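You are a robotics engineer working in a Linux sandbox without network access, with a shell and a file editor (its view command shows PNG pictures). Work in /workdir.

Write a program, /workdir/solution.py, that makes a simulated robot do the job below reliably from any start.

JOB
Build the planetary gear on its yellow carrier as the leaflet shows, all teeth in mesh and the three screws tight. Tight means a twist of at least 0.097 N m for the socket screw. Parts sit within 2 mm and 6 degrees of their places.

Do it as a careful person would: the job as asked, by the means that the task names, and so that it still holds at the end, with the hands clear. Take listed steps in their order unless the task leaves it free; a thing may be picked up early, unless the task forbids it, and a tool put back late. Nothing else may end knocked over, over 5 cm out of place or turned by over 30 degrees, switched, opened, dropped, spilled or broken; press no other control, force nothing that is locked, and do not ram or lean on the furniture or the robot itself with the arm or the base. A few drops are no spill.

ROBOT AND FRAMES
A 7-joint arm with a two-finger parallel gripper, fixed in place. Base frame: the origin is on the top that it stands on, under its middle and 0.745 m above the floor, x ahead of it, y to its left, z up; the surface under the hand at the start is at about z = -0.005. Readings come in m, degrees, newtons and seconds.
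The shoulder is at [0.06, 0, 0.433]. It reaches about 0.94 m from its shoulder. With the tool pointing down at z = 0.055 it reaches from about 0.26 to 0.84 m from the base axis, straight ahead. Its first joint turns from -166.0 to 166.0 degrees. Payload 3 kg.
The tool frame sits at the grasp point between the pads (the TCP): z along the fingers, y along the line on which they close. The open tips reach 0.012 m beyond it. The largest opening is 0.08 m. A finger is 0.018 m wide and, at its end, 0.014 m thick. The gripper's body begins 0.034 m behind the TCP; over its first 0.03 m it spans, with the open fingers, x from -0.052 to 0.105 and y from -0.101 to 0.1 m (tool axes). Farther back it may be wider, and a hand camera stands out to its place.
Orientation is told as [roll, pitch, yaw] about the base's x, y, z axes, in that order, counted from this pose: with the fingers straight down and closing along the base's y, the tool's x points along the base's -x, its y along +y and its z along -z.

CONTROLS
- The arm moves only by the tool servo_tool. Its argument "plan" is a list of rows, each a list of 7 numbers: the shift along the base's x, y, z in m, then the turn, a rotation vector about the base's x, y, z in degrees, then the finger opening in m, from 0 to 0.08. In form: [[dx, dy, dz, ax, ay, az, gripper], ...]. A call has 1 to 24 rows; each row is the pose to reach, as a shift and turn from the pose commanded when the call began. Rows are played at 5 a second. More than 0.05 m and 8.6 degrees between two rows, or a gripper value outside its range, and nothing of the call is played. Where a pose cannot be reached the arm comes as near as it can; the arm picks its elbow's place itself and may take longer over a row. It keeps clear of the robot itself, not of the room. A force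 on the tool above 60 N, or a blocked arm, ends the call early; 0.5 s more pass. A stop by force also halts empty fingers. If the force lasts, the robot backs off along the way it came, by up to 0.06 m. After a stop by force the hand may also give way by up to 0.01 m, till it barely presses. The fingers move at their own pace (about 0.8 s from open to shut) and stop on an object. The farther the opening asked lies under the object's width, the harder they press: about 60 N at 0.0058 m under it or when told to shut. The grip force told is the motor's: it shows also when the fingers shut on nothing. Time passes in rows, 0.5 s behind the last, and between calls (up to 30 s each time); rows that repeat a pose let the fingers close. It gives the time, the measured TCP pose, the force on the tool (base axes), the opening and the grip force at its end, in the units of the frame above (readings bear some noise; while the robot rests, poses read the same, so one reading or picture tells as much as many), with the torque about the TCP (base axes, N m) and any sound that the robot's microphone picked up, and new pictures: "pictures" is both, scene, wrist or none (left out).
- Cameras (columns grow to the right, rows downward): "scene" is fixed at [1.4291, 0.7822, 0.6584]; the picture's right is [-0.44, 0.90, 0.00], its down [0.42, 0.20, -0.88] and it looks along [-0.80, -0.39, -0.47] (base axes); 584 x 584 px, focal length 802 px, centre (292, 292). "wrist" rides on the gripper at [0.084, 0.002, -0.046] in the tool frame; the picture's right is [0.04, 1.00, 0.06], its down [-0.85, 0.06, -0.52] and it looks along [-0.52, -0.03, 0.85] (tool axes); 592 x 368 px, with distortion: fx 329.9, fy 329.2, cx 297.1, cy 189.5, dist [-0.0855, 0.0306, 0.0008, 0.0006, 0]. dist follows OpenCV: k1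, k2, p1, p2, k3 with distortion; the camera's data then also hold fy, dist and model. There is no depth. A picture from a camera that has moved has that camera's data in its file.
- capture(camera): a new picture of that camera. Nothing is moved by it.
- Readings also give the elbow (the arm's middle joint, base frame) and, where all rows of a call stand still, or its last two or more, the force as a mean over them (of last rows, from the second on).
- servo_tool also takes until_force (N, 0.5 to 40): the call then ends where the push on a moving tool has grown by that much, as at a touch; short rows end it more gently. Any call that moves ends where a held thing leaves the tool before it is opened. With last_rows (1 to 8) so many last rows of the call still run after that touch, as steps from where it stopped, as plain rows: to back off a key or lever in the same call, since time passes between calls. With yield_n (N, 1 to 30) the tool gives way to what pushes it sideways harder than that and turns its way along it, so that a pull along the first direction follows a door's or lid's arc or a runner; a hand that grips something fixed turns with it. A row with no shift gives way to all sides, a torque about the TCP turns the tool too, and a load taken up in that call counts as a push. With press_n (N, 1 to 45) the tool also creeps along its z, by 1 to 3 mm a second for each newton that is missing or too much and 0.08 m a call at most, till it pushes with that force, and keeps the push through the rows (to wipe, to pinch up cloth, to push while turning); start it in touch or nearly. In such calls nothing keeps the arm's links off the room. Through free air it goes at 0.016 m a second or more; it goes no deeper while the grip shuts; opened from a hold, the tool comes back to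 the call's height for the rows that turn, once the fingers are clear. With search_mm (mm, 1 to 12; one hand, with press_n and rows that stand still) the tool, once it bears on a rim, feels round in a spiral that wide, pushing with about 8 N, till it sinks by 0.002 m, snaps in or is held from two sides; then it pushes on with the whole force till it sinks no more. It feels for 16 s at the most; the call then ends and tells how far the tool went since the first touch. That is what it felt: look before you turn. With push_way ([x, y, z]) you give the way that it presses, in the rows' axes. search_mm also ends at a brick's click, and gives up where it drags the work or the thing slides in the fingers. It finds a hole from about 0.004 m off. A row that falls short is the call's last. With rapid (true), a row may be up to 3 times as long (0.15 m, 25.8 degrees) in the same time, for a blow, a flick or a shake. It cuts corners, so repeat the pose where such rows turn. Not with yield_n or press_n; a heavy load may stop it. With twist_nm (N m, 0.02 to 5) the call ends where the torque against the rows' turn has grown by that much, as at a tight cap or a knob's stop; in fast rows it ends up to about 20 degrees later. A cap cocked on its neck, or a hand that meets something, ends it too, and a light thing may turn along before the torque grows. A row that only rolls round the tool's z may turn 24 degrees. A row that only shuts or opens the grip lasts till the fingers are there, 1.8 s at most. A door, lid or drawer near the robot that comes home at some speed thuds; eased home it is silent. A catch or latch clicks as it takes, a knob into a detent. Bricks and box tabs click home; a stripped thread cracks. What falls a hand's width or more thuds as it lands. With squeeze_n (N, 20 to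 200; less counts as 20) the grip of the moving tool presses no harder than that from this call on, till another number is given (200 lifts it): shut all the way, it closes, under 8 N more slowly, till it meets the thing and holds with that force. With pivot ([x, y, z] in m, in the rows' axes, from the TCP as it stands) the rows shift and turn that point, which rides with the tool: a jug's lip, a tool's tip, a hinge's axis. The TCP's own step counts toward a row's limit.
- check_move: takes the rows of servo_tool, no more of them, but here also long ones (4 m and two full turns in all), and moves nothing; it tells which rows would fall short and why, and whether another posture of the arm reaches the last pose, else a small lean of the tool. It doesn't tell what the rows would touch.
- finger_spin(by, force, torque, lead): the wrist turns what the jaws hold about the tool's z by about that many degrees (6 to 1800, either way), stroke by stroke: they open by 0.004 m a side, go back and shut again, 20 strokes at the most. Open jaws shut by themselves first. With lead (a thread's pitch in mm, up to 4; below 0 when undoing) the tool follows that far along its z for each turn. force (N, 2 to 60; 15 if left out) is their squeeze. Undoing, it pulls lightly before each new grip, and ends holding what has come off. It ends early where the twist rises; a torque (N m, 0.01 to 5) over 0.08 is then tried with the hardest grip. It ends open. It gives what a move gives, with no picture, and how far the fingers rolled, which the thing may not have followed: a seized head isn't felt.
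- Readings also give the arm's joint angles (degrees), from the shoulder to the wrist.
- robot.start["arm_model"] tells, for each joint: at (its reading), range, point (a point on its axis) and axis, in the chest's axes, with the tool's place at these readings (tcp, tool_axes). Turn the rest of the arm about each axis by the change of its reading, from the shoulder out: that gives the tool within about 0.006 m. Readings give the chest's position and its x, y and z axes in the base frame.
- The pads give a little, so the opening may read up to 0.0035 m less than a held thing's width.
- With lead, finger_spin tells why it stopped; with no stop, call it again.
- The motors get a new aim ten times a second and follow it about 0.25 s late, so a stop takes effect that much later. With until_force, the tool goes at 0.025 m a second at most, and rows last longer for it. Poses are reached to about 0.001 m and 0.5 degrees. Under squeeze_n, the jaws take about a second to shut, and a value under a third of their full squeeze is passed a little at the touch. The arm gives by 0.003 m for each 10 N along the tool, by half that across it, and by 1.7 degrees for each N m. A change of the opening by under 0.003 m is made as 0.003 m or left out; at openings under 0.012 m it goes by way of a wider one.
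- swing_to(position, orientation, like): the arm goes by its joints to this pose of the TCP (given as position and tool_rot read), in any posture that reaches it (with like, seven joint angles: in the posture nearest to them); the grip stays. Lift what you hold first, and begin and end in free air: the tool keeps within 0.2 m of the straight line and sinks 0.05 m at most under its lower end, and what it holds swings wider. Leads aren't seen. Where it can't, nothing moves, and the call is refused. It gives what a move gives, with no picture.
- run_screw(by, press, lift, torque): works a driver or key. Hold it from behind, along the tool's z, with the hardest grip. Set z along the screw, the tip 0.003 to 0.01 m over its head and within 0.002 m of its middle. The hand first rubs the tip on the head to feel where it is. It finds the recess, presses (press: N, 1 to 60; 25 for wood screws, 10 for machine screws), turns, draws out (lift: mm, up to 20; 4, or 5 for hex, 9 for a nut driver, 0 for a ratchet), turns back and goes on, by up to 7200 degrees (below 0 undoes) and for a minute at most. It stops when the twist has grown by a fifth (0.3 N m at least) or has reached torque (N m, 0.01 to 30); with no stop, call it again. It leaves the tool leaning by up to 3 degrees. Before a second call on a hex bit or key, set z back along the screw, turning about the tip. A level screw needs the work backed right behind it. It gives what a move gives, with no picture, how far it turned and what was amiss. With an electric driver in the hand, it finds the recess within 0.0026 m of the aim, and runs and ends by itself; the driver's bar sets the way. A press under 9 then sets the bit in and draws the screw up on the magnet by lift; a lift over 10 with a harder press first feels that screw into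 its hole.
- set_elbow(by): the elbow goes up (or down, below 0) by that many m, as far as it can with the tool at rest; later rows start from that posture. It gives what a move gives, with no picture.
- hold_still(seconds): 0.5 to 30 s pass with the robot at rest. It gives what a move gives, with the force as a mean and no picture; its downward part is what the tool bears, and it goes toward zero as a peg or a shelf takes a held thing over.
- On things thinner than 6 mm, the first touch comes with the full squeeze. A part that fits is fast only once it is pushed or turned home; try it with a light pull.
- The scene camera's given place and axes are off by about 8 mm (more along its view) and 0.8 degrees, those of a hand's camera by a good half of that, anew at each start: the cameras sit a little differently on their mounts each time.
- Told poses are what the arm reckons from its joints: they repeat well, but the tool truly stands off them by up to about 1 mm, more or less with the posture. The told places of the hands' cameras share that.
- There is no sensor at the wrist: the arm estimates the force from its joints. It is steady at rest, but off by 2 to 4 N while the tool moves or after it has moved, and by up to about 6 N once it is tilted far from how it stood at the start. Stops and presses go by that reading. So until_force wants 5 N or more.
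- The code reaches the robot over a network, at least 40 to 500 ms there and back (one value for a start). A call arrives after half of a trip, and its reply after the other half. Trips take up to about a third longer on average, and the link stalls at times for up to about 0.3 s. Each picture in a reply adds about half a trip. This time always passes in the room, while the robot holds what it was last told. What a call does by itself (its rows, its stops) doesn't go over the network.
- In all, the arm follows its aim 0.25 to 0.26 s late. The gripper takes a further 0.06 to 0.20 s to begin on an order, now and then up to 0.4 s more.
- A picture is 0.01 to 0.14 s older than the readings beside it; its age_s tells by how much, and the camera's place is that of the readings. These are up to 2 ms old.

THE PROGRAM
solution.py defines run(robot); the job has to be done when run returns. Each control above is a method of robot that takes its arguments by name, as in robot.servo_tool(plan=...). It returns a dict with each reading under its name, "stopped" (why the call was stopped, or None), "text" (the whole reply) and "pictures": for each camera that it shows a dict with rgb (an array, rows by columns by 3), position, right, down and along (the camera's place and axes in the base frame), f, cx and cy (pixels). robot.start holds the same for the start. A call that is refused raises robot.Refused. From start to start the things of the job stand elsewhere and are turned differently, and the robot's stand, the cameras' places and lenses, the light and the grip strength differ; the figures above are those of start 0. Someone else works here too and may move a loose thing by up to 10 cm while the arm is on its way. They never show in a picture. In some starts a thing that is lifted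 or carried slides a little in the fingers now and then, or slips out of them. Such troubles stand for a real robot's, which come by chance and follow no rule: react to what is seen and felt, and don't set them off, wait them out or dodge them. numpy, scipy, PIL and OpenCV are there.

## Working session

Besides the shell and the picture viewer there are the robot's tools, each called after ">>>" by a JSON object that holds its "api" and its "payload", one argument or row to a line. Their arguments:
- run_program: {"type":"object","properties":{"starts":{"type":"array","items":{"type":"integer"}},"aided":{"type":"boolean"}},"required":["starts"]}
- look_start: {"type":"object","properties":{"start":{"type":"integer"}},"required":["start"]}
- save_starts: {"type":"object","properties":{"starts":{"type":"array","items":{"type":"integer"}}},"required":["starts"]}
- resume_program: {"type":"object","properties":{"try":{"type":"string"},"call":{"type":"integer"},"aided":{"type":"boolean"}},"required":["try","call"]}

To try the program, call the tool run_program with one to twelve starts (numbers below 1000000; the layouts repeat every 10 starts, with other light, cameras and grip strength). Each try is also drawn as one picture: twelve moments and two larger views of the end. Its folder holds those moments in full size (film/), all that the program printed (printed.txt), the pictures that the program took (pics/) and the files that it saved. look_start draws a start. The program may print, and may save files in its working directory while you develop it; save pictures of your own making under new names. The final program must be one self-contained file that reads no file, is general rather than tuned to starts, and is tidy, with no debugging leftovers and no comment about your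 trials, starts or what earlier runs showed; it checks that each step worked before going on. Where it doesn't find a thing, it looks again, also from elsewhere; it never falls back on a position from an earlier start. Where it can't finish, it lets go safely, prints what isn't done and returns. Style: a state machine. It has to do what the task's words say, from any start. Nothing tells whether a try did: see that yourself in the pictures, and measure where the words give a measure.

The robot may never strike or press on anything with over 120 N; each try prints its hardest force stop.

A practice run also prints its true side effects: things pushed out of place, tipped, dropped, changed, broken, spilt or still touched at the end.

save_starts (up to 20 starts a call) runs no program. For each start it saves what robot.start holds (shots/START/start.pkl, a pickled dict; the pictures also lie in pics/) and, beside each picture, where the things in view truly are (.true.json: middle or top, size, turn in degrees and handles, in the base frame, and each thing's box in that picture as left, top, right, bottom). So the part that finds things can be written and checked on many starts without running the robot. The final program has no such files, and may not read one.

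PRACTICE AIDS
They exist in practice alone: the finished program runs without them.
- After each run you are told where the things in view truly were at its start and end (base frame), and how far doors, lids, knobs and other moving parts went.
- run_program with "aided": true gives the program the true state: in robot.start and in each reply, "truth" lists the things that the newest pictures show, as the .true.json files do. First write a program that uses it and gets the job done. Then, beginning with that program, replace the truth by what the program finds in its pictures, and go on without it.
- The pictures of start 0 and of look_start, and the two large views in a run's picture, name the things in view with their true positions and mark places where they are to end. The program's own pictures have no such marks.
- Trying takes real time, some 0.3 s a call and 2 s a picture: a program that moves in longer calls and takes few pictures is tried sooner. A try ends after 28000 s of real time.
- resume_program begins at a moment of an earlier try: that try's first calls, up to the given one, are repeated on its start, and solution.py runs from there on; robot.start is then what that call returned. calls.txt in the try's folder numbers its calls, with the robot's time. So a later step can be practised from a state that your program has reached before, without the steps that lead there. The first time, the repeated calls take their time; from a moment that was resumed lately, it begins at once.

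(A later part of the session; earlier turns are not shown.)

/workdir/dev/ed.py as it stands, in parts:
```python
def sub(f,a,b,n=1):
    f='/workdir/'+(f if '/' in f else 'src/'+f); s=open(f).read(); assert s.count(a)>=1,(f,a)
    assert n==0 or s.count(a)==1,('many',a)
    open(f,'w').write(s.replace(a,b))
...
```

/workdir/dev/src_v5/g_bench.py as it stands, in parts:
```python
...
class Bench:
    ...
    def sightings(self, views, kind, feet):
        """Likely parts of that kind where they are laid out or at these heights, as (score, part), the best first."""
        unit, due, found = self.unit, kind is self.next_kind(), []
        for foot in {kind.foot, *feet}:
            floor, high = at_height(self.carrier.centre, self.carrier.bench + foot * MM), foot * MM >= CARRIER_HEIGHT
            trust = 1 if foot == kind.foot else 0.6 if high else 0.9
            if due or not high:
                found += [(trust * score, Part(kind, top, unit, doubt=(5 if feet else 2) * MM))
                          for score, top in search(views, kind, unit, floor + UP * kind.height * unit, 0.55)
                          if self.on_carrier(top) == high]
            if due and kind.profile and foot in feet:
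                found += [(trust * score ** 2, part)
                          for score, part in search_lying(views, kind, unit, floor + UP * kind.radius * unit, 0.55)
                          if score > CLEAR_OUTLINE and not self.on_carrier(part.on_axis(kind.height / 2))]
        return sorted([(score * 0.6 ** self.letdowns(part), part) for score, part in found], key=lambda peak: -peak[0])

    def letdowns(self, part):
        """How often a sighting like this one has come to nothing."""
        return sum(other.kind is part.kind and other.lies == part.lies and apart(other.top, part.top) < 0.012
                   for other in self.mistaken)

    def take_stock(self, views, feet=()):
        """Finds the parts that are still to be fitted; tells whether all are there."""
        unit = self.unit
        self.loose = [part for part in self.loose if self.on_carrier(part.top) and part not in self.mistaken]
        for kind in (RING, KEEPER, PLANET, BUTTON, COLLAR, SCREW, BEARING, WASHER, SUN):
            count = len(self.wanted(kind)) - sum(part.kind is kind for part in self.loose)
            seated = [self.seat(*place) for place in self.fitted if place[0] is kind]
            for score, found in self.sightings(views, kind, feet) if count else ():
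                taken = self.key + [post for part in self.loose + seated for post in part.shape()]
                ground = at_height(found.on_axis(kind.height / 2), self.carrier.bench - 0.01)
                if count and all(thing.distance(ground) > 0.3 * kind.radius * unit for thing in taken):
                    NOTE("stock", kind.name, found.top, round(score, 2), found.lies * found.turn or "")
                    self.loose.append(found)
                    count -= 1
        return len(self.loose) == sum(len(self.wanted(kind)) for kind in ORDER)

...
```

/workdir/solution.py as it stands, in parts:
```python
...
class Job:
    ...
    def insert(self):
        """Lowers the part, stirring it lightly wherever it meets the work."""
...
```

```bash
cd /workdir && cat src/f_arm.py; cat dev/ed.py
```

```text
# ---------------------------------------------------------------------------- the arm

class Arm:
    """Moves the tool through absolute poses and keeps track of the pose that is commanded."""

    def __init__(self, robot):
        self.robot = robot
        self.reading = robot.start
        joints = robot.start["joint angles"]
        self.pose = np.array([0, 0, 0, joints[0] + joints[2] - joints[4] - joints[6], 0, 0])
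        self.pose = self.measured
        self.opening = min(robot.start["opening"], WIDE_OPEN)

    @property
    def measured(self):
        pose = told_pose(self.reading)
        pose[3] = self.pose[3] + wrap(pose[3] - self.pose[3])
        return pose

    @property
    def joints(self):
        return np.array(self.reading["joint angles"])

    @property
    def width(self):
        return self.reading["opening"]

    @property
    def jolted(self):
        """Whether the last call was stopped by the force limit, after which the hand gives way."""
        return "passed its limit" in (self.reading["stopped"] or "")

    def rows(self, poses, openings):
        turns = (attitude(poses) * attitude(self.pose).inv()).as_rotvec(degrees=True)
        return np.column_stack([poses[:, :3] - self.pose[:3], turns, np.broadcast_to(openings, len(poses))]).tolist()

    def play(self, poses, openings=None, **options):
        """Plays one row for each pose; tells why the call ended early, if it did."""
        way = np.vstack([self.pose, poses])
        rows = self.rows(way[1:], self.opening if openings is None else openings)
        self.reading = self.robot.servo_tool(plan=rows, **options)
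        self.pose, self.opening = way[-1], rows[-1][6]
        stopped, short = self.reading["stopped"], self.reading.get("out of reach, approached as far as the arm can")
        if stopped or short or "press_n" in options:
            way = np.linspace(way[:-1], way[1:], 50, axis=1).reshape(-1, 6)
            off = way - self.measured
            off[:, 3:] = wrap(off[:, 3:]) * MM
            self.pose = way[np.linalg.norm(off, axis=1).argmin()]
            if "row's line" not in (stopped or ""):
                self.pose = self.measured
        if short:
            raise Trouble("a pose is out of reach")
        return stopped

    def play_all(self, poses, **options):
        for batch in np.array_split(poses, (len(poses) - 1) // 24 + 1):
            stopped = self.play(batch, **options)
            if stopped:
                return stopped
        return None

    def paced(self, way, speed):
        """One pose for each row of a move that starts and ends gently."""
        way = np.vstack([self.pose, way])
        turns = np.degrees((attitude(way[1:]) * attitude(way[:-1]).inv()).magnitude())
        lengths = np.linalg.norm(np.diff(way[:, :3], axis=0), axis=1)
        clock = np.append(0, np.cumsum(np.maximum(lengths / (0.2 * speed), turns / 8.2) + 1e-6))
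        pace = np.ones(int(np.ceil(clock[-1] + 0.9)))
        pace[[0, -1]] = 0.55
        ticks = np.append(np.cumsum(pace) / pace.sum(), 1) * clock[-1]
        return np.column_stack([np.interp(ticks, clock, column) for column in way.T])

    def recentre(self, trust):
        """The commanded pose is not told and drifts; this draws it toward the pose that is measured."""
        self.pose = self.pose + trust * (self.measured - self.pose)

    def go(self, way, speed=0.2):
        """A move through free air."""
        for leg in (way, way[-1:]):
            stopped = self.play_all(self.paced(leg, speed))
            if stopped:
                raise Trouble(f"a move ended early ({stopped})")
            off = self.measured - self.pose
            if np.linalg.norm(off[:3]) < 1.3 * MM and np.abs(off[3:]).max() < 0.8:
                self.recentre(0.3)
                return
            NOTE("sync", off * [1000, 1000, 1000, 1, 1, 1])
            self.pose = self.measured
        if np.linalg.norm(off[:3]) > 4 * MM:
            raise Trouble("a move fell short")

    def probe(self, poses, force=7):
        """Goes through poses until the tool touches something; tells whether it did."""
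        return bool(self.play_all(poses, until_force=force))

    def feel(self, goal, force=7):
        """Probes along a straight line, very slowly toward its end."""
        length = max(np.linalg.norm(goal[:3] - self.pose[:3]), MM)
        left = np.append(np.arange(0, 12, 1.5), np.arange(12, 300, 3.2)) * MM
        return self.probe(goal + np.outer(left[left < length][::-1] / length, self.pose - goal), force)

    def push(self, goal):
        """Pushes firmly down toward a pose; the arm gives, so it aims deeper."""
        self.probe(np.linspace(self.pose, shifted(goal, -UP * (GIVE * FIRM_PUSH + 5 * MM)), 24), FIRM_PUSH)

    def jaws(self, opening):
        self.play([self.pose] * 3, opening)

    def shut(self, squeeze):
        self.play([self.pose] * 6, 0, squeeze_n=squeeze)

    def reaches(self, way):
        """Asks the robot whether it could go through these poses."""
        way = way[np.unique(np.linspace(0, len(way) - 1, 24).round().astype(int))]
        return not self.robot.check_move(plan=self.rows(way, self.opening)).get("would fall short")

    def raise_elbow(self):
        """The elbow creeps sideways from move to move, toward whatever stands beside the robot."""
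        self.reading = self.robot.set_elbow(by=0.3)
        if self.reading["stopped"]:
            self.pose = self.measured
            raise Trouble("the elbow was stopped")

    def swing(self, goal, joints):
        """Goes by the joints into the posture nearest to these angles; tells whether the robot did."""
        turn = attitude(goal).as_euler("xyz", degrees=True).tolist()
        try:
            self.reading = self.robot.swing_to(position=goal[:3].tolist(), orientation=turn, like=joints.tolist())
        except self.robot.Refused:
            return False
        self.pose = goal
        if self.reading["stopped"]:
            self.pose = self.measured
            raise Trouble("a swing was stopped")
        return True
def sub(f,a,b,n=1):
    f='/workdir/'+(f if '/' in f else 'src/'+f); s=open(f).read(); assert s.count(a)>=1,(f,a)
    assert n==0 or s.count(a)==1,('many',a)
    open(f,'w').write(s.replace(a,b))
def cut(f,a,b,new):
    f='/workdir/src/'+f; s=open(f).read(); i=s.index(a); j=s.index(b,i) if b else len(s)
    open(f,'w').write(s[:i]+new+s[j:])
```

```bash
cd /workdir && python3 - <<'EOF'
import sys; sys.path.insert(0,'dev')
from ed import *
sub('g_bench.py','at these heights, as (score, part), the best first."""','at these heights, the likeliest first."""')
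sub('g_bench.py','''        return sorted([(score * 0.6 ** self.letdowns(part), part) for score, part in found], key=lambda peak: -peak[0])
''','''        return [part for _, part in sorted(found, key=lambda peak: -peak[0] * 0.6 ** self.letdowns(peak[1]))]
''')
sub('g_bench.py','for score, found in self.sightings','for found in self.sightings')
sub('g_bench.py','found.top, round(score, 2), found.lies','found.top, found.lies')
EOF
./build.sh final; python3 dev/unused.py; awk 'length>120{print FILENAME": "FNR}' solution.py; grep -n "#" solution.py | cut -c1-150; python3 -c "import solution"; df -h /workdir | tail -1; free -g | head -2
```

```text
1890 solution.py
unused def run 1880
18:BATCH = 8000  # points that are worked on at once
20:# The robot.
26:GIVE = 0.3 * MM  # along the tool, for each newton
28:PITCHES = (0, 6, -6, 12, -12, 24, 32, 38, 44, 50, 56)  # at which the hand grips
29:BODY_GAP = 13 * MM  # the robot may refuse to bring its hand nearer to itself
30:SURVEY_HEIGHT = 0.32  # the hand is clear of all that stands on the bench
34:# The carrier; heights count from its face.
43:# What else stands on the bench.
46:KEY_OFFSET, KEY_HEIGHT, KEY_HANDLE = 92, 110, (9, 30, 9)  # mm, from the middle screw
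49:# Screwing; angles in degrees, twists in N m.
56:PATIENCE = 10  # setbacks in a row before the job is given up
129:# ---------------------------------------------------------------------------- pictures
265:# ---------------------------------------------------------------------------- room to move
460:# ---------------------------------------------------------------------------- the carrier
464:    centre: np.ndarray  # the middle of its face
465:    turn: float = 0.0  # the bearing of the first pin
600:# ---------------------------------------------------------------------------- the loose parts
621:    foot: float  # how high above the bench it is laid out
622:    seat: float  # how high above the carrier's face its foot belongs
623:    entry: float  # the height at which its foot first meets the work
624:    grip: tuple  # the width between the pads, how deep the tips go, and the opening to press on its top
625:    warmth: tuple  # the range of red over blue on the first circle of its cues
628:    teeth: tuple = (0, 0, 0)  # their number, and the circle on which they show
629:    profile: tuple = ()  # circles along a part that can topple, from its top to its foot
630:    tint: tuple = ()  # the mix by which its side stands out from the bench
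690:    unit: float  # the true length of a nominal mm
691:    turn: float = 0.0  # the bearing of a tooth or arm, or of the top of a part that lies
692:    doubt: float = 2 * MM  # about its height
844:# ---------------------------------------------------------------------------- parts that have toppled
903:# ---------------------------------------------------------------------------- what stands in the way
910:    # Places on the outline, the way into the sheet there, and whether an edge belongs there.
964:# ---------------------------------------------------------------------------- the arm
1100:# ---------------------------------------------------------------------------- the work place
1106:    twist: float  # the tool's yaw less the part's turn
1107:    pinch: float = 0.0  # for a grip that only serves to move a lying part: how far beside its middle, in mm
1153:        self.mistaken = []  # parts that were not there at a close look, or could not be gripped
1154:        self.bare = []  # spots on the bench from which a part was taken
1155:        self.fitted = []  # (kind, number of its pin)
1156:        self.load = None  # the outline of the part in the hand, in tool axes
1364:# ---------------------------------------------------------------------------- the job
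1386:        self.kind = self.number = self.part = None  # what is being fitted, and on which pin
1387:        self.hold = self.pick = self.put = None  # how it is held, and the poses that take and seat it
1388:        self.rise = 0.0  # how far above its seat the fingers have to let go
1389:        self.proud = np.inf  # how far the head of the screw stands off the keeper
1390:        self.done = set()  # what is fitted and has passed its check
1391:        self.felt = []  # how much higher than seen these parts were felt to be
1392:        self.setbacks = 0  # since the last step that worked
1393:        self.shunned = []  # the grips at these setbacks
1395:    # ---- getting to know the bench
1459:    # ---- planning
1564:    # ---- one part after the other
1735:    # ---- the screws
1817:    # ---- when a step has not worked
1869:    # ---- the end
/dev/vda        252G  8.9G   73G  11% /
               total        used        free      shared  buff/cache   available
Mem:               3           0           3           0           0           3
```

>>> {"api": "run_program", "payload": {
  "starts": [100,101,102,103,104,105,106,107,108,109]
}}

```text
start 100: the program ran to its end; ended at 1959 s after 961 calls; force stops 0; side effects: none; picture: runs/060_start100/film.png
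truly, at the start (base frame, m): thrust washer middle [0.55, 0.44, 0.015], turned 28.0 degrees; thrust washer middle [0.554, 0.387, 0.015], turned -168.0 degrees; thrust washer middle [0.559, 0.333, 0.015], turned 165.0 degrees; needle bearing middle [0.615, 0.455, 0.014], turned 150.0 degrees; needle bearing middle [0.617, 0.409, 0.014], turned 81.0 degrees; needle bearing middle [0.624, 0.326, 0.014], turned -177.0 degrees; planet gear middle [0.661, 0.455, 0.014], turned -62.0 degrees; planet gear middle [0.68, 0.4, 0.014], turned -21.0 degrees; planet gear middle [0.667, 0.339, 0.014], turned 128.0 degrees; spacer collar middle [0.736, 0.46, 0.017], turned -174.0 degrees; spacer collar middle [0.742, 0.407, 0.017], turned -89.0 degrees; spacer collar middle [0.747, 0.353, 0.017], turned 156.0 degrees; thrust button middle [0.577, 0.197, -0.001], turned -170.0 degrees; sun gear middle [0.663, 0.203, 0.028], turned 165.0 degrees; ring gear middle [0.216, 0.34, 0.008], turned -161.0 degrees; keeper plate middle [0.225, 0.187, 0.007], turned -178.0 degrees
truly, at the end (base frame, m): planet gear middle [0.449, 0.223, 0.031], turned -69.0 degrees; planet gear middle [0.401, 0.261, 0.031], turned -69.0 degrees; planet gear middle [0.458, 0.284, 0.031], turned 123.0 degrees; spacer collar middle [0.459, 0.284, 0.046], turned 34.0 degrees; spacer collar middle [0.449, 0.222, 0.046], turned 154.0 degrees; sun gear middle [0.436, 0.256, 0.053], turned 171.0 degrees; ring gear middle [0.436, 0.256, 0.029], turned -176.0 degrees; keeper plate middle [0.439, 0.247, 0.062], turned -159.0 degrees; socket screw middle [0.449, 0.222, 0.055], turned -114.0 degrees; socket screw middle [0.458, 0.284, 0.055], turned -104.0 degrees; socket screw middle [0.4, 0.261, 0.055], turned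 -106.0 degrees; planet carrier middle [0.436, 0.256, 0.025], turned -159.0 degrees; leaflet middle [0.445, -0.02, 0.121], turned 159.0 degrees; gear parts board middle [0.649, 0.397, 0.005], turned -174.0 degrees; key block middle [0.014, 0.352, 0.021], turned -159.0 degrees

start 101: the program ran to its end; ended at 1918 s after 1046 calls; force stops 0; side effects: none; picture: runs/060_start101/film.png
truly, at the start (base frame, m): thrust washer middle [0.051, -0.421, 0.017], turned 143.0 degrees; thrust washer middle [0.092, -0.377, 0.017], turned 112.0 degrees; thrust washer middle [0.134, -0.335, 0.017], turned -43.0 degrees; needle bearing middle [0.015, -0.362, 0.016], turned -164.0 degrees; needle bearing middle [0.036, -0.321, 0.016], turned 141.0 degrees; needle bearing middle [0.075, -0.297, 0.016], turned 110.0 degrees; planet gear middle [-0.025, -0.342, 0.016], turned -81.0 degrees; planet gear middle [0.003, -0.29, 0.016], turned 54.0 degrees; planet gear middle [0.052, -0.25, 0.016], turned -155.0 degrees; spacer collar middle [-0.085, -0.289, 0.019], turned -44.0 degrees; spacer collar middle [-0.043, -0.246, 0.019], turned -169.0 degrees; spacer collar middle [-0.001, -0.203, 0.019], turned -44.0 degrees; thrust button middle [0.242, -0.279, 0.0], turned -68.0 degrees; sun gear middle [0.153, -0.153, 0.028], turned 4.0 degrees; ring gear middle [0.378, -0.633, 0.008], turned -56.0 degrees; keeper plate middle [0.435, -0.439, 0.007], turned -46.0 degrees
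truly, at the end (base frame, m): planet gear middle [0.282, -0.413, 0.031], turned -102.0 degrees; planet gear middle [0.224, -0.425, 0.031], turned 65.0 degrees; planet gear middle [0.264, -0.47, 0.031], turned -173.0 degrees; spacer collar middle [0.283, -0.413, 0.046], turned -51.0 degrees; spacer collar middle [0.224, -0.425, 0.046], turned 178.0 degrees; spacer collar middle [0.264, -0.47, 0.046], turned -45.0 degrees; sun gear middle [0.256, -0.436, 0.053], turned 13.0 degrees; ring gear middle [0.257, -0.435, 0.029], turned 4.0 degrees; keeper plate middle [0.263, -0.43, 0.062], turned -49.0 degrees; socket screw middle [0.264, -0.47, 0.054], turned -177.0 degrees; socket screw middle [0.283, -0.413, 0.054], turned -51.0 degrees; socket screw middle [0.224, -0.425, 0.054], turned -3.0 degrees; planet carrier middle [0.257, -0.436, 0.025], turned -49.0 degrees; hex key middle [0.539, -0.608, 0.06], turned -30.0 degrees; gear parts board middle [0.025, -0.312, 0.007], turned -44.0 degrees; leaflet middle [0.54, -0.265, 0.137], turned -48.0 degrees

start 102: the program ran to its end; ended at 1471 s after 996 calls; force stops 0; side effects: none; picture: runs/060_start102/film.png
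truly, at the start (base frame, m): thrust washer middle [0.429, 0.231, 0.01], turned 89.0 degrees; thrust washer middle [0.371, 0.233, 0.01], turned -105.0 degrees; thrust washer middle [0.313, 0.233, 0.01], turned 67.0 degrees; needle bearing middle [0.422, 0.153, 0.01], turned -175.0 degrees; needle bearing middle [0.39, 0.176, 0.01], turned 172.0 degrees; needle bearing middle [0.305, 0.166, 0.01], turned 38.0 degrees; planet gear middle [0.436, 0.105, 0.01], turned -90.0 degrees; planet gear middle [0.368, 0.109, 0.01], turned -102.0 degrees; planet gear middle [0.31, 0.111, 0.01], turned -135.0 degrees; spacer collar middle [0.423, 0.046, 0.012], turned 88.0 degrees; spacer collar middle [0.366, 0.048, 0.012], turned 150.0 degrees; spacer collar middle [0.309, 0.05, 0.012], turned -11.0 degrees; thrust button middle [0.232, 0.253, -0.005], turned 111.0 degrees; sun gear middle [0.207, 0.13, 0.023], turned 44.0 degrees; ring gear middle [0.399, 0.577, 0.003], turned 93.0 degrees; keeper plate middle [0.225, 0.595, 0.002], turned 68.0 degrees
truly, at the end (base frame, m): thrust washer middle [0.278, 0.414, 0.014], turned 149.0 degrees; planet gear middle [0.339, 0.415, 0.026], turned -77.0 degrees; planet gear middle [0.308, 0.468, 0.026], turned -101.0 degrees; planet gear middle [0.279, 0.414, 0.026], turned -53.0 degrees; spacer collar middle [0.423, 0.046, 0.012], turned 88.0 degrees; spacer collar middle [0.366, 0.048, 0.012], turned 150.0 degrees; spacer collar middle [0.309, 0.05, 0.012], turned -11.0 degrees; sun gear middle [0.191, 0.135, 0.005], turned 41.0 degrees; ring gear middle [0.399, 0.577, 0.003], turned 93.0 degrees; keeper plate middle [0.225, 0.595, 0.002], turned 68.0 degrees; socket screw middle [0.427, 0.751, 0.01], turned 20.0 degrees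; socket screw middle [0.391, 0.755, 0.01], turned -134.0 degrees; socket screw middle [0.356, 0.758, 0.01], turned -179.0 degrees; gear parts board middle [0.369, 0.14, 0.001], turned 88.0 degrees; planet carrier middle [0.308, 0.432, 0.02], turned 121.0 degrees; leaflet middle [0.012, 0.504, 0.116], turned 97.0 degrees
Not done, because the sun gear is not where it was: 1 x sun gear not fitted; 1 x ring gear not fitted; 3 x spacer collar not fitted; 1 x keeper plate not fitted; 3 x socket screw not tight

start 103: the program ran to its end; ended at 2272 s after 1280 calls; force stops 0; side effects: none; picture: runs/060_start103/film.png
truly, at the start (base frame, m): thrust washer middle [0.36, -0.05, 0.017], turned -4.0 degrees; thrust washer middle [0.368, 0.003, 0.017], turned -12.0 degrees; thrust washer middle [0.375, 0.057, 0.017], turned 1.0 degrees; needle bearing middle [0.291, -0.022, 0.015], turned 55.0 degrees; needle bearing middle [0.292, 0.023, 0.015], turned -69.0 degrees; needle bearing middle [0.3, 0.067, 0.015], turned 163.0 degrees; planet gear middle [0.231, -0.032, 0.015], turned -164.0 degrees; planet gear middle [0.239, 0.022, 0.015], turned 3.0 degrees; planet gear middle [0.261, 0.082, 0.015], turned -157.0 degrees; spacer collar middle [0.166, -0.023, 0.018], turned -8.0 degrees; spacer collar middle [0.174, 0.031, 0.018], turned -64.0 degrees; spacer collar middle [0.181, 0.084, 0.018], turned -8.0 degrees; thrust button middle [0.347, 0.152, 0.0], turned 32.0 degrees; sun gear middle [0.235, 0.204, 0.025], turned -5.0 degrees; ring gear middle [0.715, 0.057, 0.007], turned 6.0 degrees; keeper plate middle [0.716, 0.2, 0.006], turned -9.0 degrees
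truly, at the end (base frame, m): planet gear middle [0.555, 0.107, 0.028], turned -143.0 degrees; planet gear middle [0.545, 0.054, 0.028], turned -166.0 degrees; spacer collar middle [0.555, 0.108, 0.041], turned -69.0 degrees; spacer collar middle [0.545, 0.054, 0.041], turned -30.0 degrees; sun gear middle [0.534, 0.083, 0.047], turned -41.0 degrees; ring gear middle [0.535, 0.084, 0.026], turned 11.0 degrees; keeper plate middle [0.54, 0.09, 0.055], turned -41.0 degrees; socket screw middle [0.545, 0.054, 0.049], turned -71.0 degrees; socket screw middle [0.888, 0.171, 0.014], turned 141.0 degrees; hex key middle [0.887, 0.225, 0.054], turned 1.0 degrees; key block middle [0.888, 0.169, 0.019], turned 1.0 degrees; planet carrier middle [0.534, 0.084, 0.022], turned -41.0 degrees
Not done, because no way to grip the socket screw is found: 1 x socket screw not tight

start 104: the program ran to its end; ended at 1826 s after 1008 calls; force stops 0; side effects: none; picture: runs/060_start104/film.png
truly, at the start (base frame, m): thrust washer middle [0.434, 0.045, 0.015], turned -127.0 degrees; thrust washer middle [0.392, 0.08, 0.015], turned 46.0 degrees; thrust washer middle [0.351, 0.114, 0.015], turned 81.0 degrees; needle bearing middle [0.402, 0.018, 0.014], turned 70.0 degrees; needle bearing middle [0.364, 0.021, 0.014], turned 128.0 degrees; needle bearing middle [0.311, 0.086, 0.014], turned -155.0 degrees; planet gear middle [0.363, -0.037, 0.014], turned -116.0 degrees; planet gear middle [0.325, 0.002, 0.014], turned 134.0 degrees; planet gear middle [0.275, 0.022, 0.014], turned 133.0 degrees; spacer collar middle [0.321, -0.093, 0.017], turned -57.0 degrees; spacer collar middle [0.279, -0.059, 0.017], turned 51.0 degrees; spacer collar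 middle [0.237, -0.025, 0.017], turned 51.0 degrees; thrust button middle [0.298, 0.263, -0.001], turned 58.0 degrees; sun gear middle [0.374, 0.208, 0.025], turned 26.0 degrees; ring gear middle [0.715, 0.386, 0.007], turned 54.0 degrees; keeper plate middle [0.599, 0.468, 0.006], turned 68.0 degrees
truly, at the end (base frame, m): thrust washer middle [0.49, 0.318, 0.016], turned -125.0 degrees; planet gear middle [0.49, 0.318, 0.028], turned -147.0 degrees; planet gear middle [0.443, 0.347, 0.028], turned 140.0 degrees; planet gear middle [0.442, 0.292, 0.028], turned 141.0 degrees; spacer collar middle [0.49, 0.318, 0.041], turned -22.0 degrees; spacer collar middle [0.443, 0.347, 0.041], turned 13.0 degrees; spacer collar middle [0.441, 0.291, 0.041], turned 55.0 degrees; sun gear middle [0.458, 0.319, 0.047], turned 31.0 degrees; ring gear middle [0.459, 0.319, 0.026], turned 80.0 degrees; keeper plate middle [0.454, 0.326, 0.056], turned 29.0 degrees; socket screw middle [0.441, 0.292, 0.049], turned -178.0 degrees; socket screw middle [0.443, 0.347, 0.049], turned -106.0 degrees; socket screw middle [0.49, 0.318, 0.049], turned -126.0 degrees; planet carrier middle [0.458, 0.319, 0.022], turned 28.0 degrees; leaflet middle [0.298, 0.502, 0.118], turned 47.0 degrees; gear parts board middle [0.336, 0.01, 0.006], turned 51.0 degrees

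start 105: the program ran to its end; ended at 2000 s after 1035 calls; force stops 0; side effects: none; picture: runs/060_start105/film.png
truly, at the start (base frame, m): thrust washer middle [0.397, -0.219, 0.013], turned -9.0 degrees; thrust washer middle [0.398, -0.16, 0.013], turned -166.0 degrees; thrust washer middle [0.399, -0.1, 0.013], turned 173.0 degrees; needle bearing middle [0.35, -0.21, 0.012], turned -30.0 degrees; needle bearing middle [0.338, -0.173, 0.012], turned -38.0 degrees; needle bearing middle [0.333, -0.126, 0.012], turned 160.0 degrees; planet gear middle [0.269, -0.229, 0.012], turned -52.0 degrees; planet gear middle [0.287, -0.151, 0.012], turned -112.0 degrees; planet gear middle [0.275, -0.09, 0.012], turned -83.0 degrees; spacer collar middle [0.2, -0.216, 0.015], turned -1.0 degrees; spacer collar middle [0.201, -0.157, 0.015], turned 168.0 degrees; spacer collar middle [0.201, -0.097, 0.015], turned -174.0 degrees; thrust button middle [0.351, -0.029, -0.002], turned 12.0 degrees; sun gear middle [0.239, -0.004, 0.024], turned -13.0 degrees; ring gear middle [0.744, -0.183, 0.006], turned -8.0 degrees; keeper plate middle [0.739, -0.014, 0.005], turned -36.0 degrees
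truly, at the end (base frame, m): planet gear middle [0.6, -0.072, 0.027], turned -95.0 degrees; planet gear middle [0.545, -0.058, 0.027], turned -108.0 degrees; planet gear middle [0.561, -0.111, 0.027], turned -153.0 degrees; spacer collar middle [0.6, -0.071, 0.04], turned 52.0 degrees; spacer collar middle [0.546, -0.058, 0.04], turned -179.0 degrees; spacer collar middle [0.561, -0.111, 0.04], turned 121.0 degrees; sun gear middle [0.569, -0.079, 0.047], turned -5.0 degrees; ring gear middle [0.569, -0.079, 0.025], turned 21.0 degrees; keeper plate middle [0.577, -0.077, 0.055], turned -74.0 degrees; socket screw middle [0.6, -0.071, 0.049], turned -178.0 degrees; socket screw middle [0.546, -0.057, 0.049], turned -29.0 degrees; socket screw middle [0.561, -0.111, 0.049], turned 37.0 degrees; planet carrier middle [0.569, -0.08, 0.021], turned 46.0 degrees; gear parts board middle [0.299, -0.158, 0.004], turned -1.0 degrees; leaflet middle [0.433, 0.197, 0.122], turned 14.0 degrees; hex key middle [0.902, -0.001, 0.054], turned -13.0 degrees

start 106: the program ran to its end; ended at 1765 s after 977 calls; force stops 1, the hardest at 60 N; side effects: none; picture: runs/060_start106/film.png
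truly, at the start (base frame, m): thrust washer middle [0.411, -0.129, 0.014], turned -149.0 degrees; thrust washer middle [0.37, -0.082, 0.014], turned 47.0 degrees; thrust washer middle [0.329, -0.035, 0.014], turned -156.0 degrees; needle bearing middle [0.379, -0.173, 0.012], turned -171.0 degrees; needle bearing middle [0.335, -0.142, 0.012], turned -140.0 degrees; needle bearing middle [0.271, -0.057, 0.012], turned -137.0 degrees; planet gear middle [0.32, -0.218, 0.012], turned -59.0 degrees; planet gear middle [0.27, -0.163, 0.012], turned 165.0 degrees; planet gear middle [0.235, -0.108, 0.012], turned -11.0 degrees; spacer collar middle [0.272, -0.252, 0.016], turned 41.0 degrees; spacer collar middle [0.231, -0.204, 0.016], turned 80.0 degrees; spacer collar middle [0.19, -0.157, 0.016], turned 41.0 degrees; thrust button middle [0.283, 0.06, -0.002], turned 36.0 degrees; sun gear middle [0.428, -0.032, 0.023], turned 40.0 degrees; ring gear middle [0.722, 0.158, 0.005], turned 18.0 degrees; keeper plate middle [0.558, 0.316, 0.004], turned 45.0 degrees
truly, at the end (base frame, m): planet gear middle [0.566, 0.114, 0.026], turned -88.0 degrees; planet gear middle [0.528, 0.155, 0.026], turned 126.0 degrees; planet gear middle [0.512, 0.102, 0.026], turned 6.0 degrees; spacer collar middle [0.566, 0.114, 0.039], turned 20.0 degrees; spacer collar middle [0.528, 0.155, 0.039], turned 51.0 degrees; spacer collar middle [0.511, 0.102, 0.039], turned 36.0 degrees; sun gear middle [0.535, 0.123, 0.046], turned 45.0 degrees; ring gear middle [0.535, 0.124, 0.024], turned 39.0 degrees; keeper plate middle [0.533, 0.132, 0.054], turned 13.0 degrees; socket screw middle [0.566, 0.115, 0.047], turned -165.0 degrees; socket screw middle [0.528, 0.155, 0.047], turned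 75.0 degrees; socket screw middle [0.512, 0.102, 0.047], turned -151.0 degrees; planet carrier middle [0.535, 0.124, 0.02], turned 13.0 degrees; leaflet middle [0.367, 0.39, 0.131], turned 44.0 degrees; gear parts board middle [0.301, -0.143, 0.004], turned 41.0 degrees; hex key middle [0.712, 0.402, 0.052], turned 49.0 degrees

start 107: the program ran to its end; ended at 1833 s after 946 calls; force stops 0; side effects: none; picture: runs/060_start107/film.png
truly, at the start (base frame, m): thrust washer middle [0.536, 0.384, 0.013], turned -21.0 degrees; thrust washer middle [0.543, 0.323, 0.013], turned -3.0 degrees; thrust washer middle [0.551, 0.261, 0.013], turned -155.0 degrees; needle bearing middle [0.596, 0.372, 0.012], turned 162.0 degrees; needle bearing middle [0.603, 0.342, 0.012], turned -102.0 degrees; needle bearing middle [0.6, 0.282, 0.012], turned -35.0 degrees; planet gear middle [0.659, 0.399, 0.012], turned -38.0 degrees; planet gear middle [0.667, 0.338, 0.012], turned -55.0 degrees; planet gear middle [0.657, 0.265, 0.012], turned 85.0 degrees; spacer collar middle [0.721, 0.407, 0.015], turned -173.0 degrees; spacer collar middle [0.729, 0.345, 0.015], turned -173.0 degrees; spacer collar middle [0.736, 0.284, 0.015], turned -173.0 degrees; thrust button middle [0.507, 0.174, -0.003], turned -161.0 degrees; sun gear middle [0.643, 0.175, 0.025], turned 175.0 degrees; ring gear middle [0.158, 0.294, 0.005], turned 149.0 degrees; keeper plate middle [0.181, 0.149, 0.004], turned -165.0 degrees
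truly, at the end (base frame, m): planet gear middle [0.29, 0.281, 0.028], turned -98.0 degrees; planet gear middle [0.347, 0.301, 0.028], turned -71.0 degrees; planet gear middle [0.335, 0.242, 0.028], turned 98.0 degrees; spacer collar middle [0.289, 0.281, 0.043], turned 175.0 degrees; spacer collar middle [0.346, 0.301, 0.043], turned 177.0 degrees; spacer collar middle [0.336, 0.241, 0.043], turned -171.0 degrees; sun gear middle [0.323, 0.274, 0.05], turned 171.0 degrees; ring gear middle [0.324, 0.275, 0.026], turned 130.0 degrees; keeper plate middle [0.326, 0.266, 0.059], turned -161.0 degrees; socket screw middle [0.335, 0.242, 0.051], turned -86.0 degrees; socket screw middle [0.346, 0.301, 0.051], turned 159.0 degrees; socket screw middle [0.289, 0.281, 0.051], turned -177.0 degrees; planet carrier middle [0.324, 0.274, 0.022], turned -161.0 degrees; hex key middle [0.008, 0.244, 0.057], turned -175.0 degrees; key block middle [0.003, 0.306, 0.019], turned -175.0 degrees; leaflet middle [0.444, -0.051, 0.129], turned 175.0 degrees

start 108: the program ran to its end; ended at 1597 s after 1058 calls; force stops 0; side effects: none; picture: runs/060_start108/film.png
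truly, at the start (base frame, m): thrust washer middle [0.485, -0.094, 0.01], turned 48.0 degrees; thrust washer middle [0.436, -0.063, 0.01], turned 45.0 degrees; thrust washer middle [0.386, -0.031, 0.01], turned 57.0 degrees; needle bearing middle [0.457, -0.158, 0.01], turned 86.0 degrees; needle bearing middle [0.395, -0.108, 0.01], turned 130.0 degrees; needle bearing middle [0.34, -0.073, 0.01], turned -56.0 degrees; planet gear middle [0.422, -0.192, 0.01], turned -141.0 degrees; planet gear middle [0.371, -0.152, 0.01], turned -101.0 degrees; planet gear middle [0.329, -0.119, 0.01], turned 103.0 degrees; spacer collar middle [0.392, -0.241, 0.012], turned 58.0 degrees; spacer collar middle [0.342, -0.209, 0.012], turned -15.0 degrees; spacer collar middle [0.292, -0.178, 0.012], turned 58.0 degrees; thrust button middle [0.293, 0.041, -0.004], turned 55.0 degrees; sun gear middle [0.248, 0.112, 0.022], turned 17.0 degrees; ring gear middle [0.638, 0.198, 0.003], turned 49.0 degrees; keeper plate middle [0.414, 0.253, 0.002], turned 52.0 degrees
truly, at the end (base frame, m): 
Not done, because the keeper plate is not where it was: 1 x keeper plate not fitted; 3 x socket screw not tight

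start 109: the program ran to its end; ended at 2497 s after 1314 calls; force stops 0; side effects: none; picture: runs/060_start109/film.png
truly, at the start (base frame, m): thrust washer middle [0.391, 0.188, 0.019], turned 53.0 degrees; thrust washer middle [0.347, 0.226, 0.019], turned -128.0 degrees; thrust washer middle [0.304, 0.263, 0.019], turned -113.0 degrees; needle bearing middle [0.358, 0.126, 0.017], turned -151.0 degrees; needle bearing middle [0.314, 0.18, 0.017], turned 115.0 degrees; needle bearing middle [0.263, 0.19, 0.017], turned -139.0 degrees; planet gear middle [0.319, 0.1, 0.017], turned 149.0 degrees; planet gear middle [0.264, 0.127, 0.017], turned 11.0 degrees; planet gear middle [0.22, 0.164, 0.017], turned 36.0 degrees; spacer collar middle [0.266, 0.04, 0.021], turned 50.0 degrees; spacer collar middle [0.222, 0.077, 0.021], turned 50.0 degrees; spacer collar middle [0.178, 0.114, 0.021], turned 50.0 degrees; thrust button middle [0.191, 0.317, 0.001], turned 28.0 degrees; sun gear middle [0.124, 0.286, 0.027], turned 24.0 degrees; ring gear middle [0.627, 0.433, 0.009], turned 57.0 degrees; keeper plate middle [0.481, 0.575, 0.008], turned 74.0 degrees
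truly, at the end (base frame, m): planet gear middle [0.45, 0.374, 0.03], turned 133.0 degrees; planet gear middle [0.395, 0.377, 0.03], turned 37.0 degrees; spacer collar middle [0.45, 0.374, 0.043], turned 11.0 degrees; spacer collar middle [0.395, 0.377, 0.043], turned -145.0 degrees; sun gear middle [0.424, 0.391, 0.049], turned 28.0 degrees; ring gear middle [0.423, 0.391, 0.028], turned 83.0 degrees; keeper plate middle [0.417, 0.388, 0.057], turned 117.0 degrees; socket screw middle [0.45, 0.374, 0.051], turned -165.0 degrees; socket screw middle [0.638, 0.603, 0.015], turned 103.0 degrees; hex key middle [0.594, 0.635, 0.056], turned 54.0 degrees; key block middle [0.639, 0.602, 0.021], turned 54.0 degrees; planet carrier middle [0.424, 0.391, 0.024], turned -3.0 degrees
Not done, because no way to grip the socket screw is found: 1 x socket screw not tight
```

```bash
cd /workdir; ls runs/060_start102 runs/060_start102/film; ls runs/060_start102/pics | wc -l; tail -5 runs/060_start102/calls.txt | cut -c1-200; cat dev/mkres.py; cat dev/calls.py; cat dev/lib.py
```

```text
runs/060_start102:
calls.txt
film
film.png
pics
printed.txt
solution.py

runs/060_start102/film:
00_0s.png
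01_38s.png
02_107s.png
03_156s.png
04_222s.png
05_344s.png
06_478s.png
07_656s.png
08_906s.png
09_1063s.png
10_1262s.png
11_1471s.png
442
992 1467.0 s servo_tool
993 1467.0 s capture
994 1467.4 s check_move
995 1469.4 s servo_tool
996 1470.6 s servo_tool
# mkres.py run call state  -> dev/res.py that restores the job's state at that capture call
from lib import *
start,log=load('runs/'+sys.argv[1]); i=int(sys.argv[2])
s=next(e[4] for e in log[:i][::-1] if e[4]); last=dict(next(e[2] for e in log[:i][::-1] if 'position' in e[2]))
if log[i-1][0]!='capture':
    s['cmd']=np.array([*last['position'],s['cmd'][3]+wrap(last['tool_rot'][2]-s['cmd'][3]),0,0]); s['width']=last['opening']
st=dict(start.get('first',start)); pickle.dump((s,st,last),open('/workdir/dev/res.pkl','wb'))
open('/workdir/dev/res.py','w').write(f'''

import pickle as _p
_S, _ST, _LAST = _p.load(open('/workdir/dev/res.pkl', 'rb'))
_b = Bench.__init__
def _bi(self, robot):
    robot.start = _ST
    _b(self, robot)
Bench.__init__ = _bi
_fc = Job.find_carrier
def _first(self):
    Job.find_carrier = _fc
    restore(self, _S)
    self.arm.reading, self.arm.pose, self.arm.opening = _LAST, _S.get('cmd', _S['pose']), min(_S['width'], 0.08)
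    return self.{sys.argv[3]}
Job.find_carrier = _first
''')
from lib import *
start,log=load('runs/'+sys.argv[1]); a,b=int(sys.argv[2]),int(sys.argv[3])
for i,(n,kw,r,st,tag) in list(enumerate(log,1))[a-1:b]:
    if 'position' in r: print(i,[x for x in st if x not in ('play','play_all')][-2:],{k:v for k,v in kw.items() if k!='plan'},len(kw.get('plan',[])),r['position'],r['tool_rot'],'F',r['contact_force'],'w',r['opening'],r['finger_force'],(r['stopped'] or '')[11:24])
    else: print(i,n)
import glob,pickle,json,sys,os
_ns=globals()
for _f in sorted(glob.glob('/workdir/src/*.py')): exec(compile(open(_f).read(),_f,'exec'),_ns)
from PIL import Image
np.set_printoptions(precision=4,suppress=True,linewidth=170)
import warnings; warnings.simplefilter('ignore')
def load(run):
    start,log=pickle.load(open(run+'/log.pkl','rb'))
    for e in log:
        for p in e[2]['pictures'].values(): p['rgb']=cv2.imdecode(p['rgb'],1)
    return start,log
def truth(i): return json.load(open(f'/workdir/shots/{i%10}/pics/000_scene.true.json'))['things']
def show(colours): return np.clip(np.exp(np.nan_to_num(colours))-12,0,255).astype(np.uint8)
def grid(ims,cols,out='/workdir/v/m.png'):
    h=max(i.shape[0] for i in ims);w=max(i.shape[1] for i in ims)
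    W=np.zeros((h*((len(ims)+cols-1)//cols),w*cols,3),np.uint8)
    for j,i in enumerate(ims): W[j//cols*h:j//cols*h+i.shape[0],j%cols*w:j%cols*w+i.shape[1]]=i
    Image.fromarray(W).save(out)
def survey_of(k,tags=('survey',)):
    mount,car,cast=pickle.load(open('/workdir/dev/cache.pkl','rb'))[k]
    start,log=load(f'/workdir/runs/006_start{k}')
    views=[]
    for e in log:
        if e[0]=='capture' and e[4]['k'] in tags:
            v=View(e[2]['pictures']['wrist']); v.remount(mount); v.cast=cast.astype(np.float32)
            pose=np.array([*last['position'],*last['tool_rot'][::-1]])
            for side in (1,-1): v.blank(finger_points(last['opening'],side,2)@tool_axes(pose).T+pose[:3])
            views.append(v)
        if 'position' in e[2]: last=e[2]
    return views,Carrier(*car),start
exec(open('/workdir/dev/spy.py').read(),_ns)
def NOTE(*a): print(*a)
def job_at(start,log,i):
    # i: index (1-based) of a capture call
    last=next(e[2] for e in log[:i][::-1] if 'position' in e[2])
    class R:
        Refused=Exception
        def capture(self,camera): return log[i-1][2]
    R.start=start
    j=Job(R()); s=log[i-1][4]; restore(j,s); j.arm.reading=last; j.arm.pose=s['pose']
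    return j
def caps(log,name): return [i for i,e in enumerate(log,1) if e[0]=='capture' and name in e[3]]
def view_at(start,log,i): return job_at(start,log,i).bench.snap()
def crop(v,kind,u,top,size=240):
    R=min(kind.radius,70)*u*1.25+0.003
    p=Plan(v,top,R,2*R/size); im=show(p.colours).copy()
    px=lambda q:tuple(((v.to_height(q,top[2])[:2]-top[:2]+R)/p.step*16).round().astype(int).tolist())
    for radius,depth,mix,side in kind.edges:
        c=top-UP*depth*u
        for q in c+spokes(24)*radius*u: cv2.circle(im,px(q),8,(0,255,255),-1,shift=4)
        pts=trace_circle(v,c,radius*u,1.4*MM,mix,72)
        away=np.cos(np.radians(bearing(pts-c)-bearing(pts-v.place)))
        for q in pts[side*away>=0]: cv2.circle(im,px(q),12,(255,0,0),-1,shift=4)
    return im
def mcase(case):
    views=[]
    for r,s in case[1]:
        p=dict(r['pictures']['wrist']); p['rgb']=cv2.imdecode(p['rgb'],1); v=View(p); v.remount(s['mount']); v.cast=s['cast']
        for side in (1,-1): v.blank(finger_points(s['width'],side,1.5)@tool_axes(s['pose']).T+s['pose'][:3])
        views.append(v)
    k=next(k for k in ORDER if k.name==s['part'][0])
    return views,Part(k,*s['part'][1:4])
def survey(f):
    s,L=pickle.load(open(f,'rb')); views=[]
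    for r,t in L:
        p=dict(r['pictures']['wrist']); p['rgb']=cv2.imdecode(p['rgb'],1); v=View(p); v.remount(s['mount']); v.cast=s['cast']
        for side in (1,-1): v.blank(finger_points(t['width'],side,1.5)@tool_axes(t['pose']).T+t['pose'][:3])
        v.blank(Box(*s['leaflet']).lattice()); v.blank(ROBOT_BODY[0].lattice()); views.append(v)
    return views,Carrier(*s['carrier']),s
```

View /workdir/runs/060_start102/film.png

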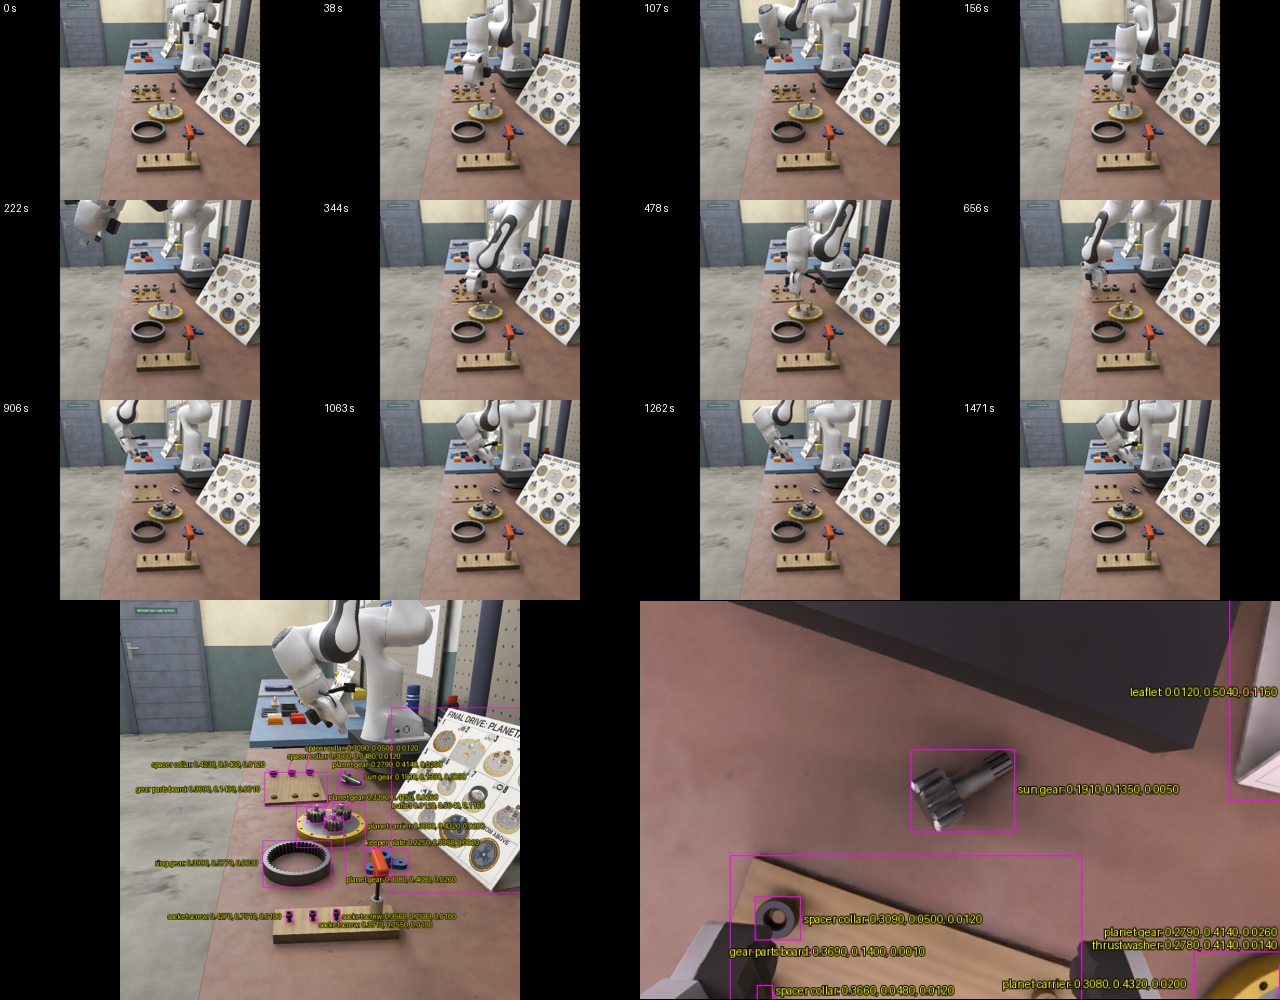

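```bash
cd /workdir; ls runs/060_start102/pics | head -6; cat runs/060_start102/pics/$(ls runs/060_start102/pics | grep json | sed -n 10p); grep -n capture runs/060_start102/calls.txt | awk -F'[: ]' '$3>640 && $3<900 {printf "%s@%s ", $2,$3}'; echo; awk '$2>735 && $2<830' runs/060_start102/calls.txt | tr '\n' ';'
```

```text
000_scene.json
000_scene.png
000_wrist.json
000_wrist.png
005_wrist.json
005_wrist.png
{"position": [0.1853, 0.4576, 0.1963], "right": [0.258, 0.9661, 0.011], "down": [0.7935, -0.2185, 0.568], "along": [0.5511, -0.1377, -0.823], "f": 376.2, "cx": 306.9, "cy": 185.1, "fy": 376.5, "dist": [-0.0722, 0.0158, 0.0004, 0.0003, 0], "model": "radial", "age_s": 0.039}412@640.1 415@641.8 427@662.7 437@679.4 449@697.6 452@699.3 464@720.3 474@736.2 486@754.4 489@756.2 501@777.4 516@819.5 547@847.0 550@848.6 566@873.5 569@876.1 572@878.6 575@881.2 578@883.8 581@886.3 584@889.0 587@898.1 
473 736.1 s servo_tool;474 736.2 s capture;475 739.2 s servo_tool;476 739.3 s check_move;477 740.6 s servo_tool;478 745.2 s servo_tool;479 747.0 s servo_tool;480 747.1 s check_move;481 748.2 s servo_tool;482 749.8 s servo_tool;483 751.9 s set_elbow;484 752.0 s check_move;485 754.3 s servo_tool;486 754.4 s capture;487 754.5 s check_move;488 756.0 s servo_tool;489 756.2 s capture;490 758.6 s servo_tool;491 758.6 s check_move;492 761.8 s servo_tool;493 764.8 s servo_tool;494 767.3 s servo_tool;495 769.5 s servo_tool;496 771.1 s servo_tool;497 772.8 s servo_tool;498 774.1 s set_elbow;499 774.1 s check_move;500 777.3 s servo_tool;501 777.4 s capture;502 777.5 s check_move;503 779.0 s servo_tool;504 781.6 s servo_tool;505 783.2 s servo_tool;506 787.0 s servo_tool;507 792.4 s servo_tool;508 797.7 s servo_tool;509 803.1 s servo_tool;510 808.5 s servo_tool;511 813.8 s servo_tool;512 815.8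 s servo_tool;513 818.0 s servo_tool;514 818.1 s check_move;515 819.5 s servo_tool;516 819.5 s capture;517 822.5 s servo_tool;518 822.6 s check_move;519 824.0 s servo_tool;520 828.3 s servo_tool;
```

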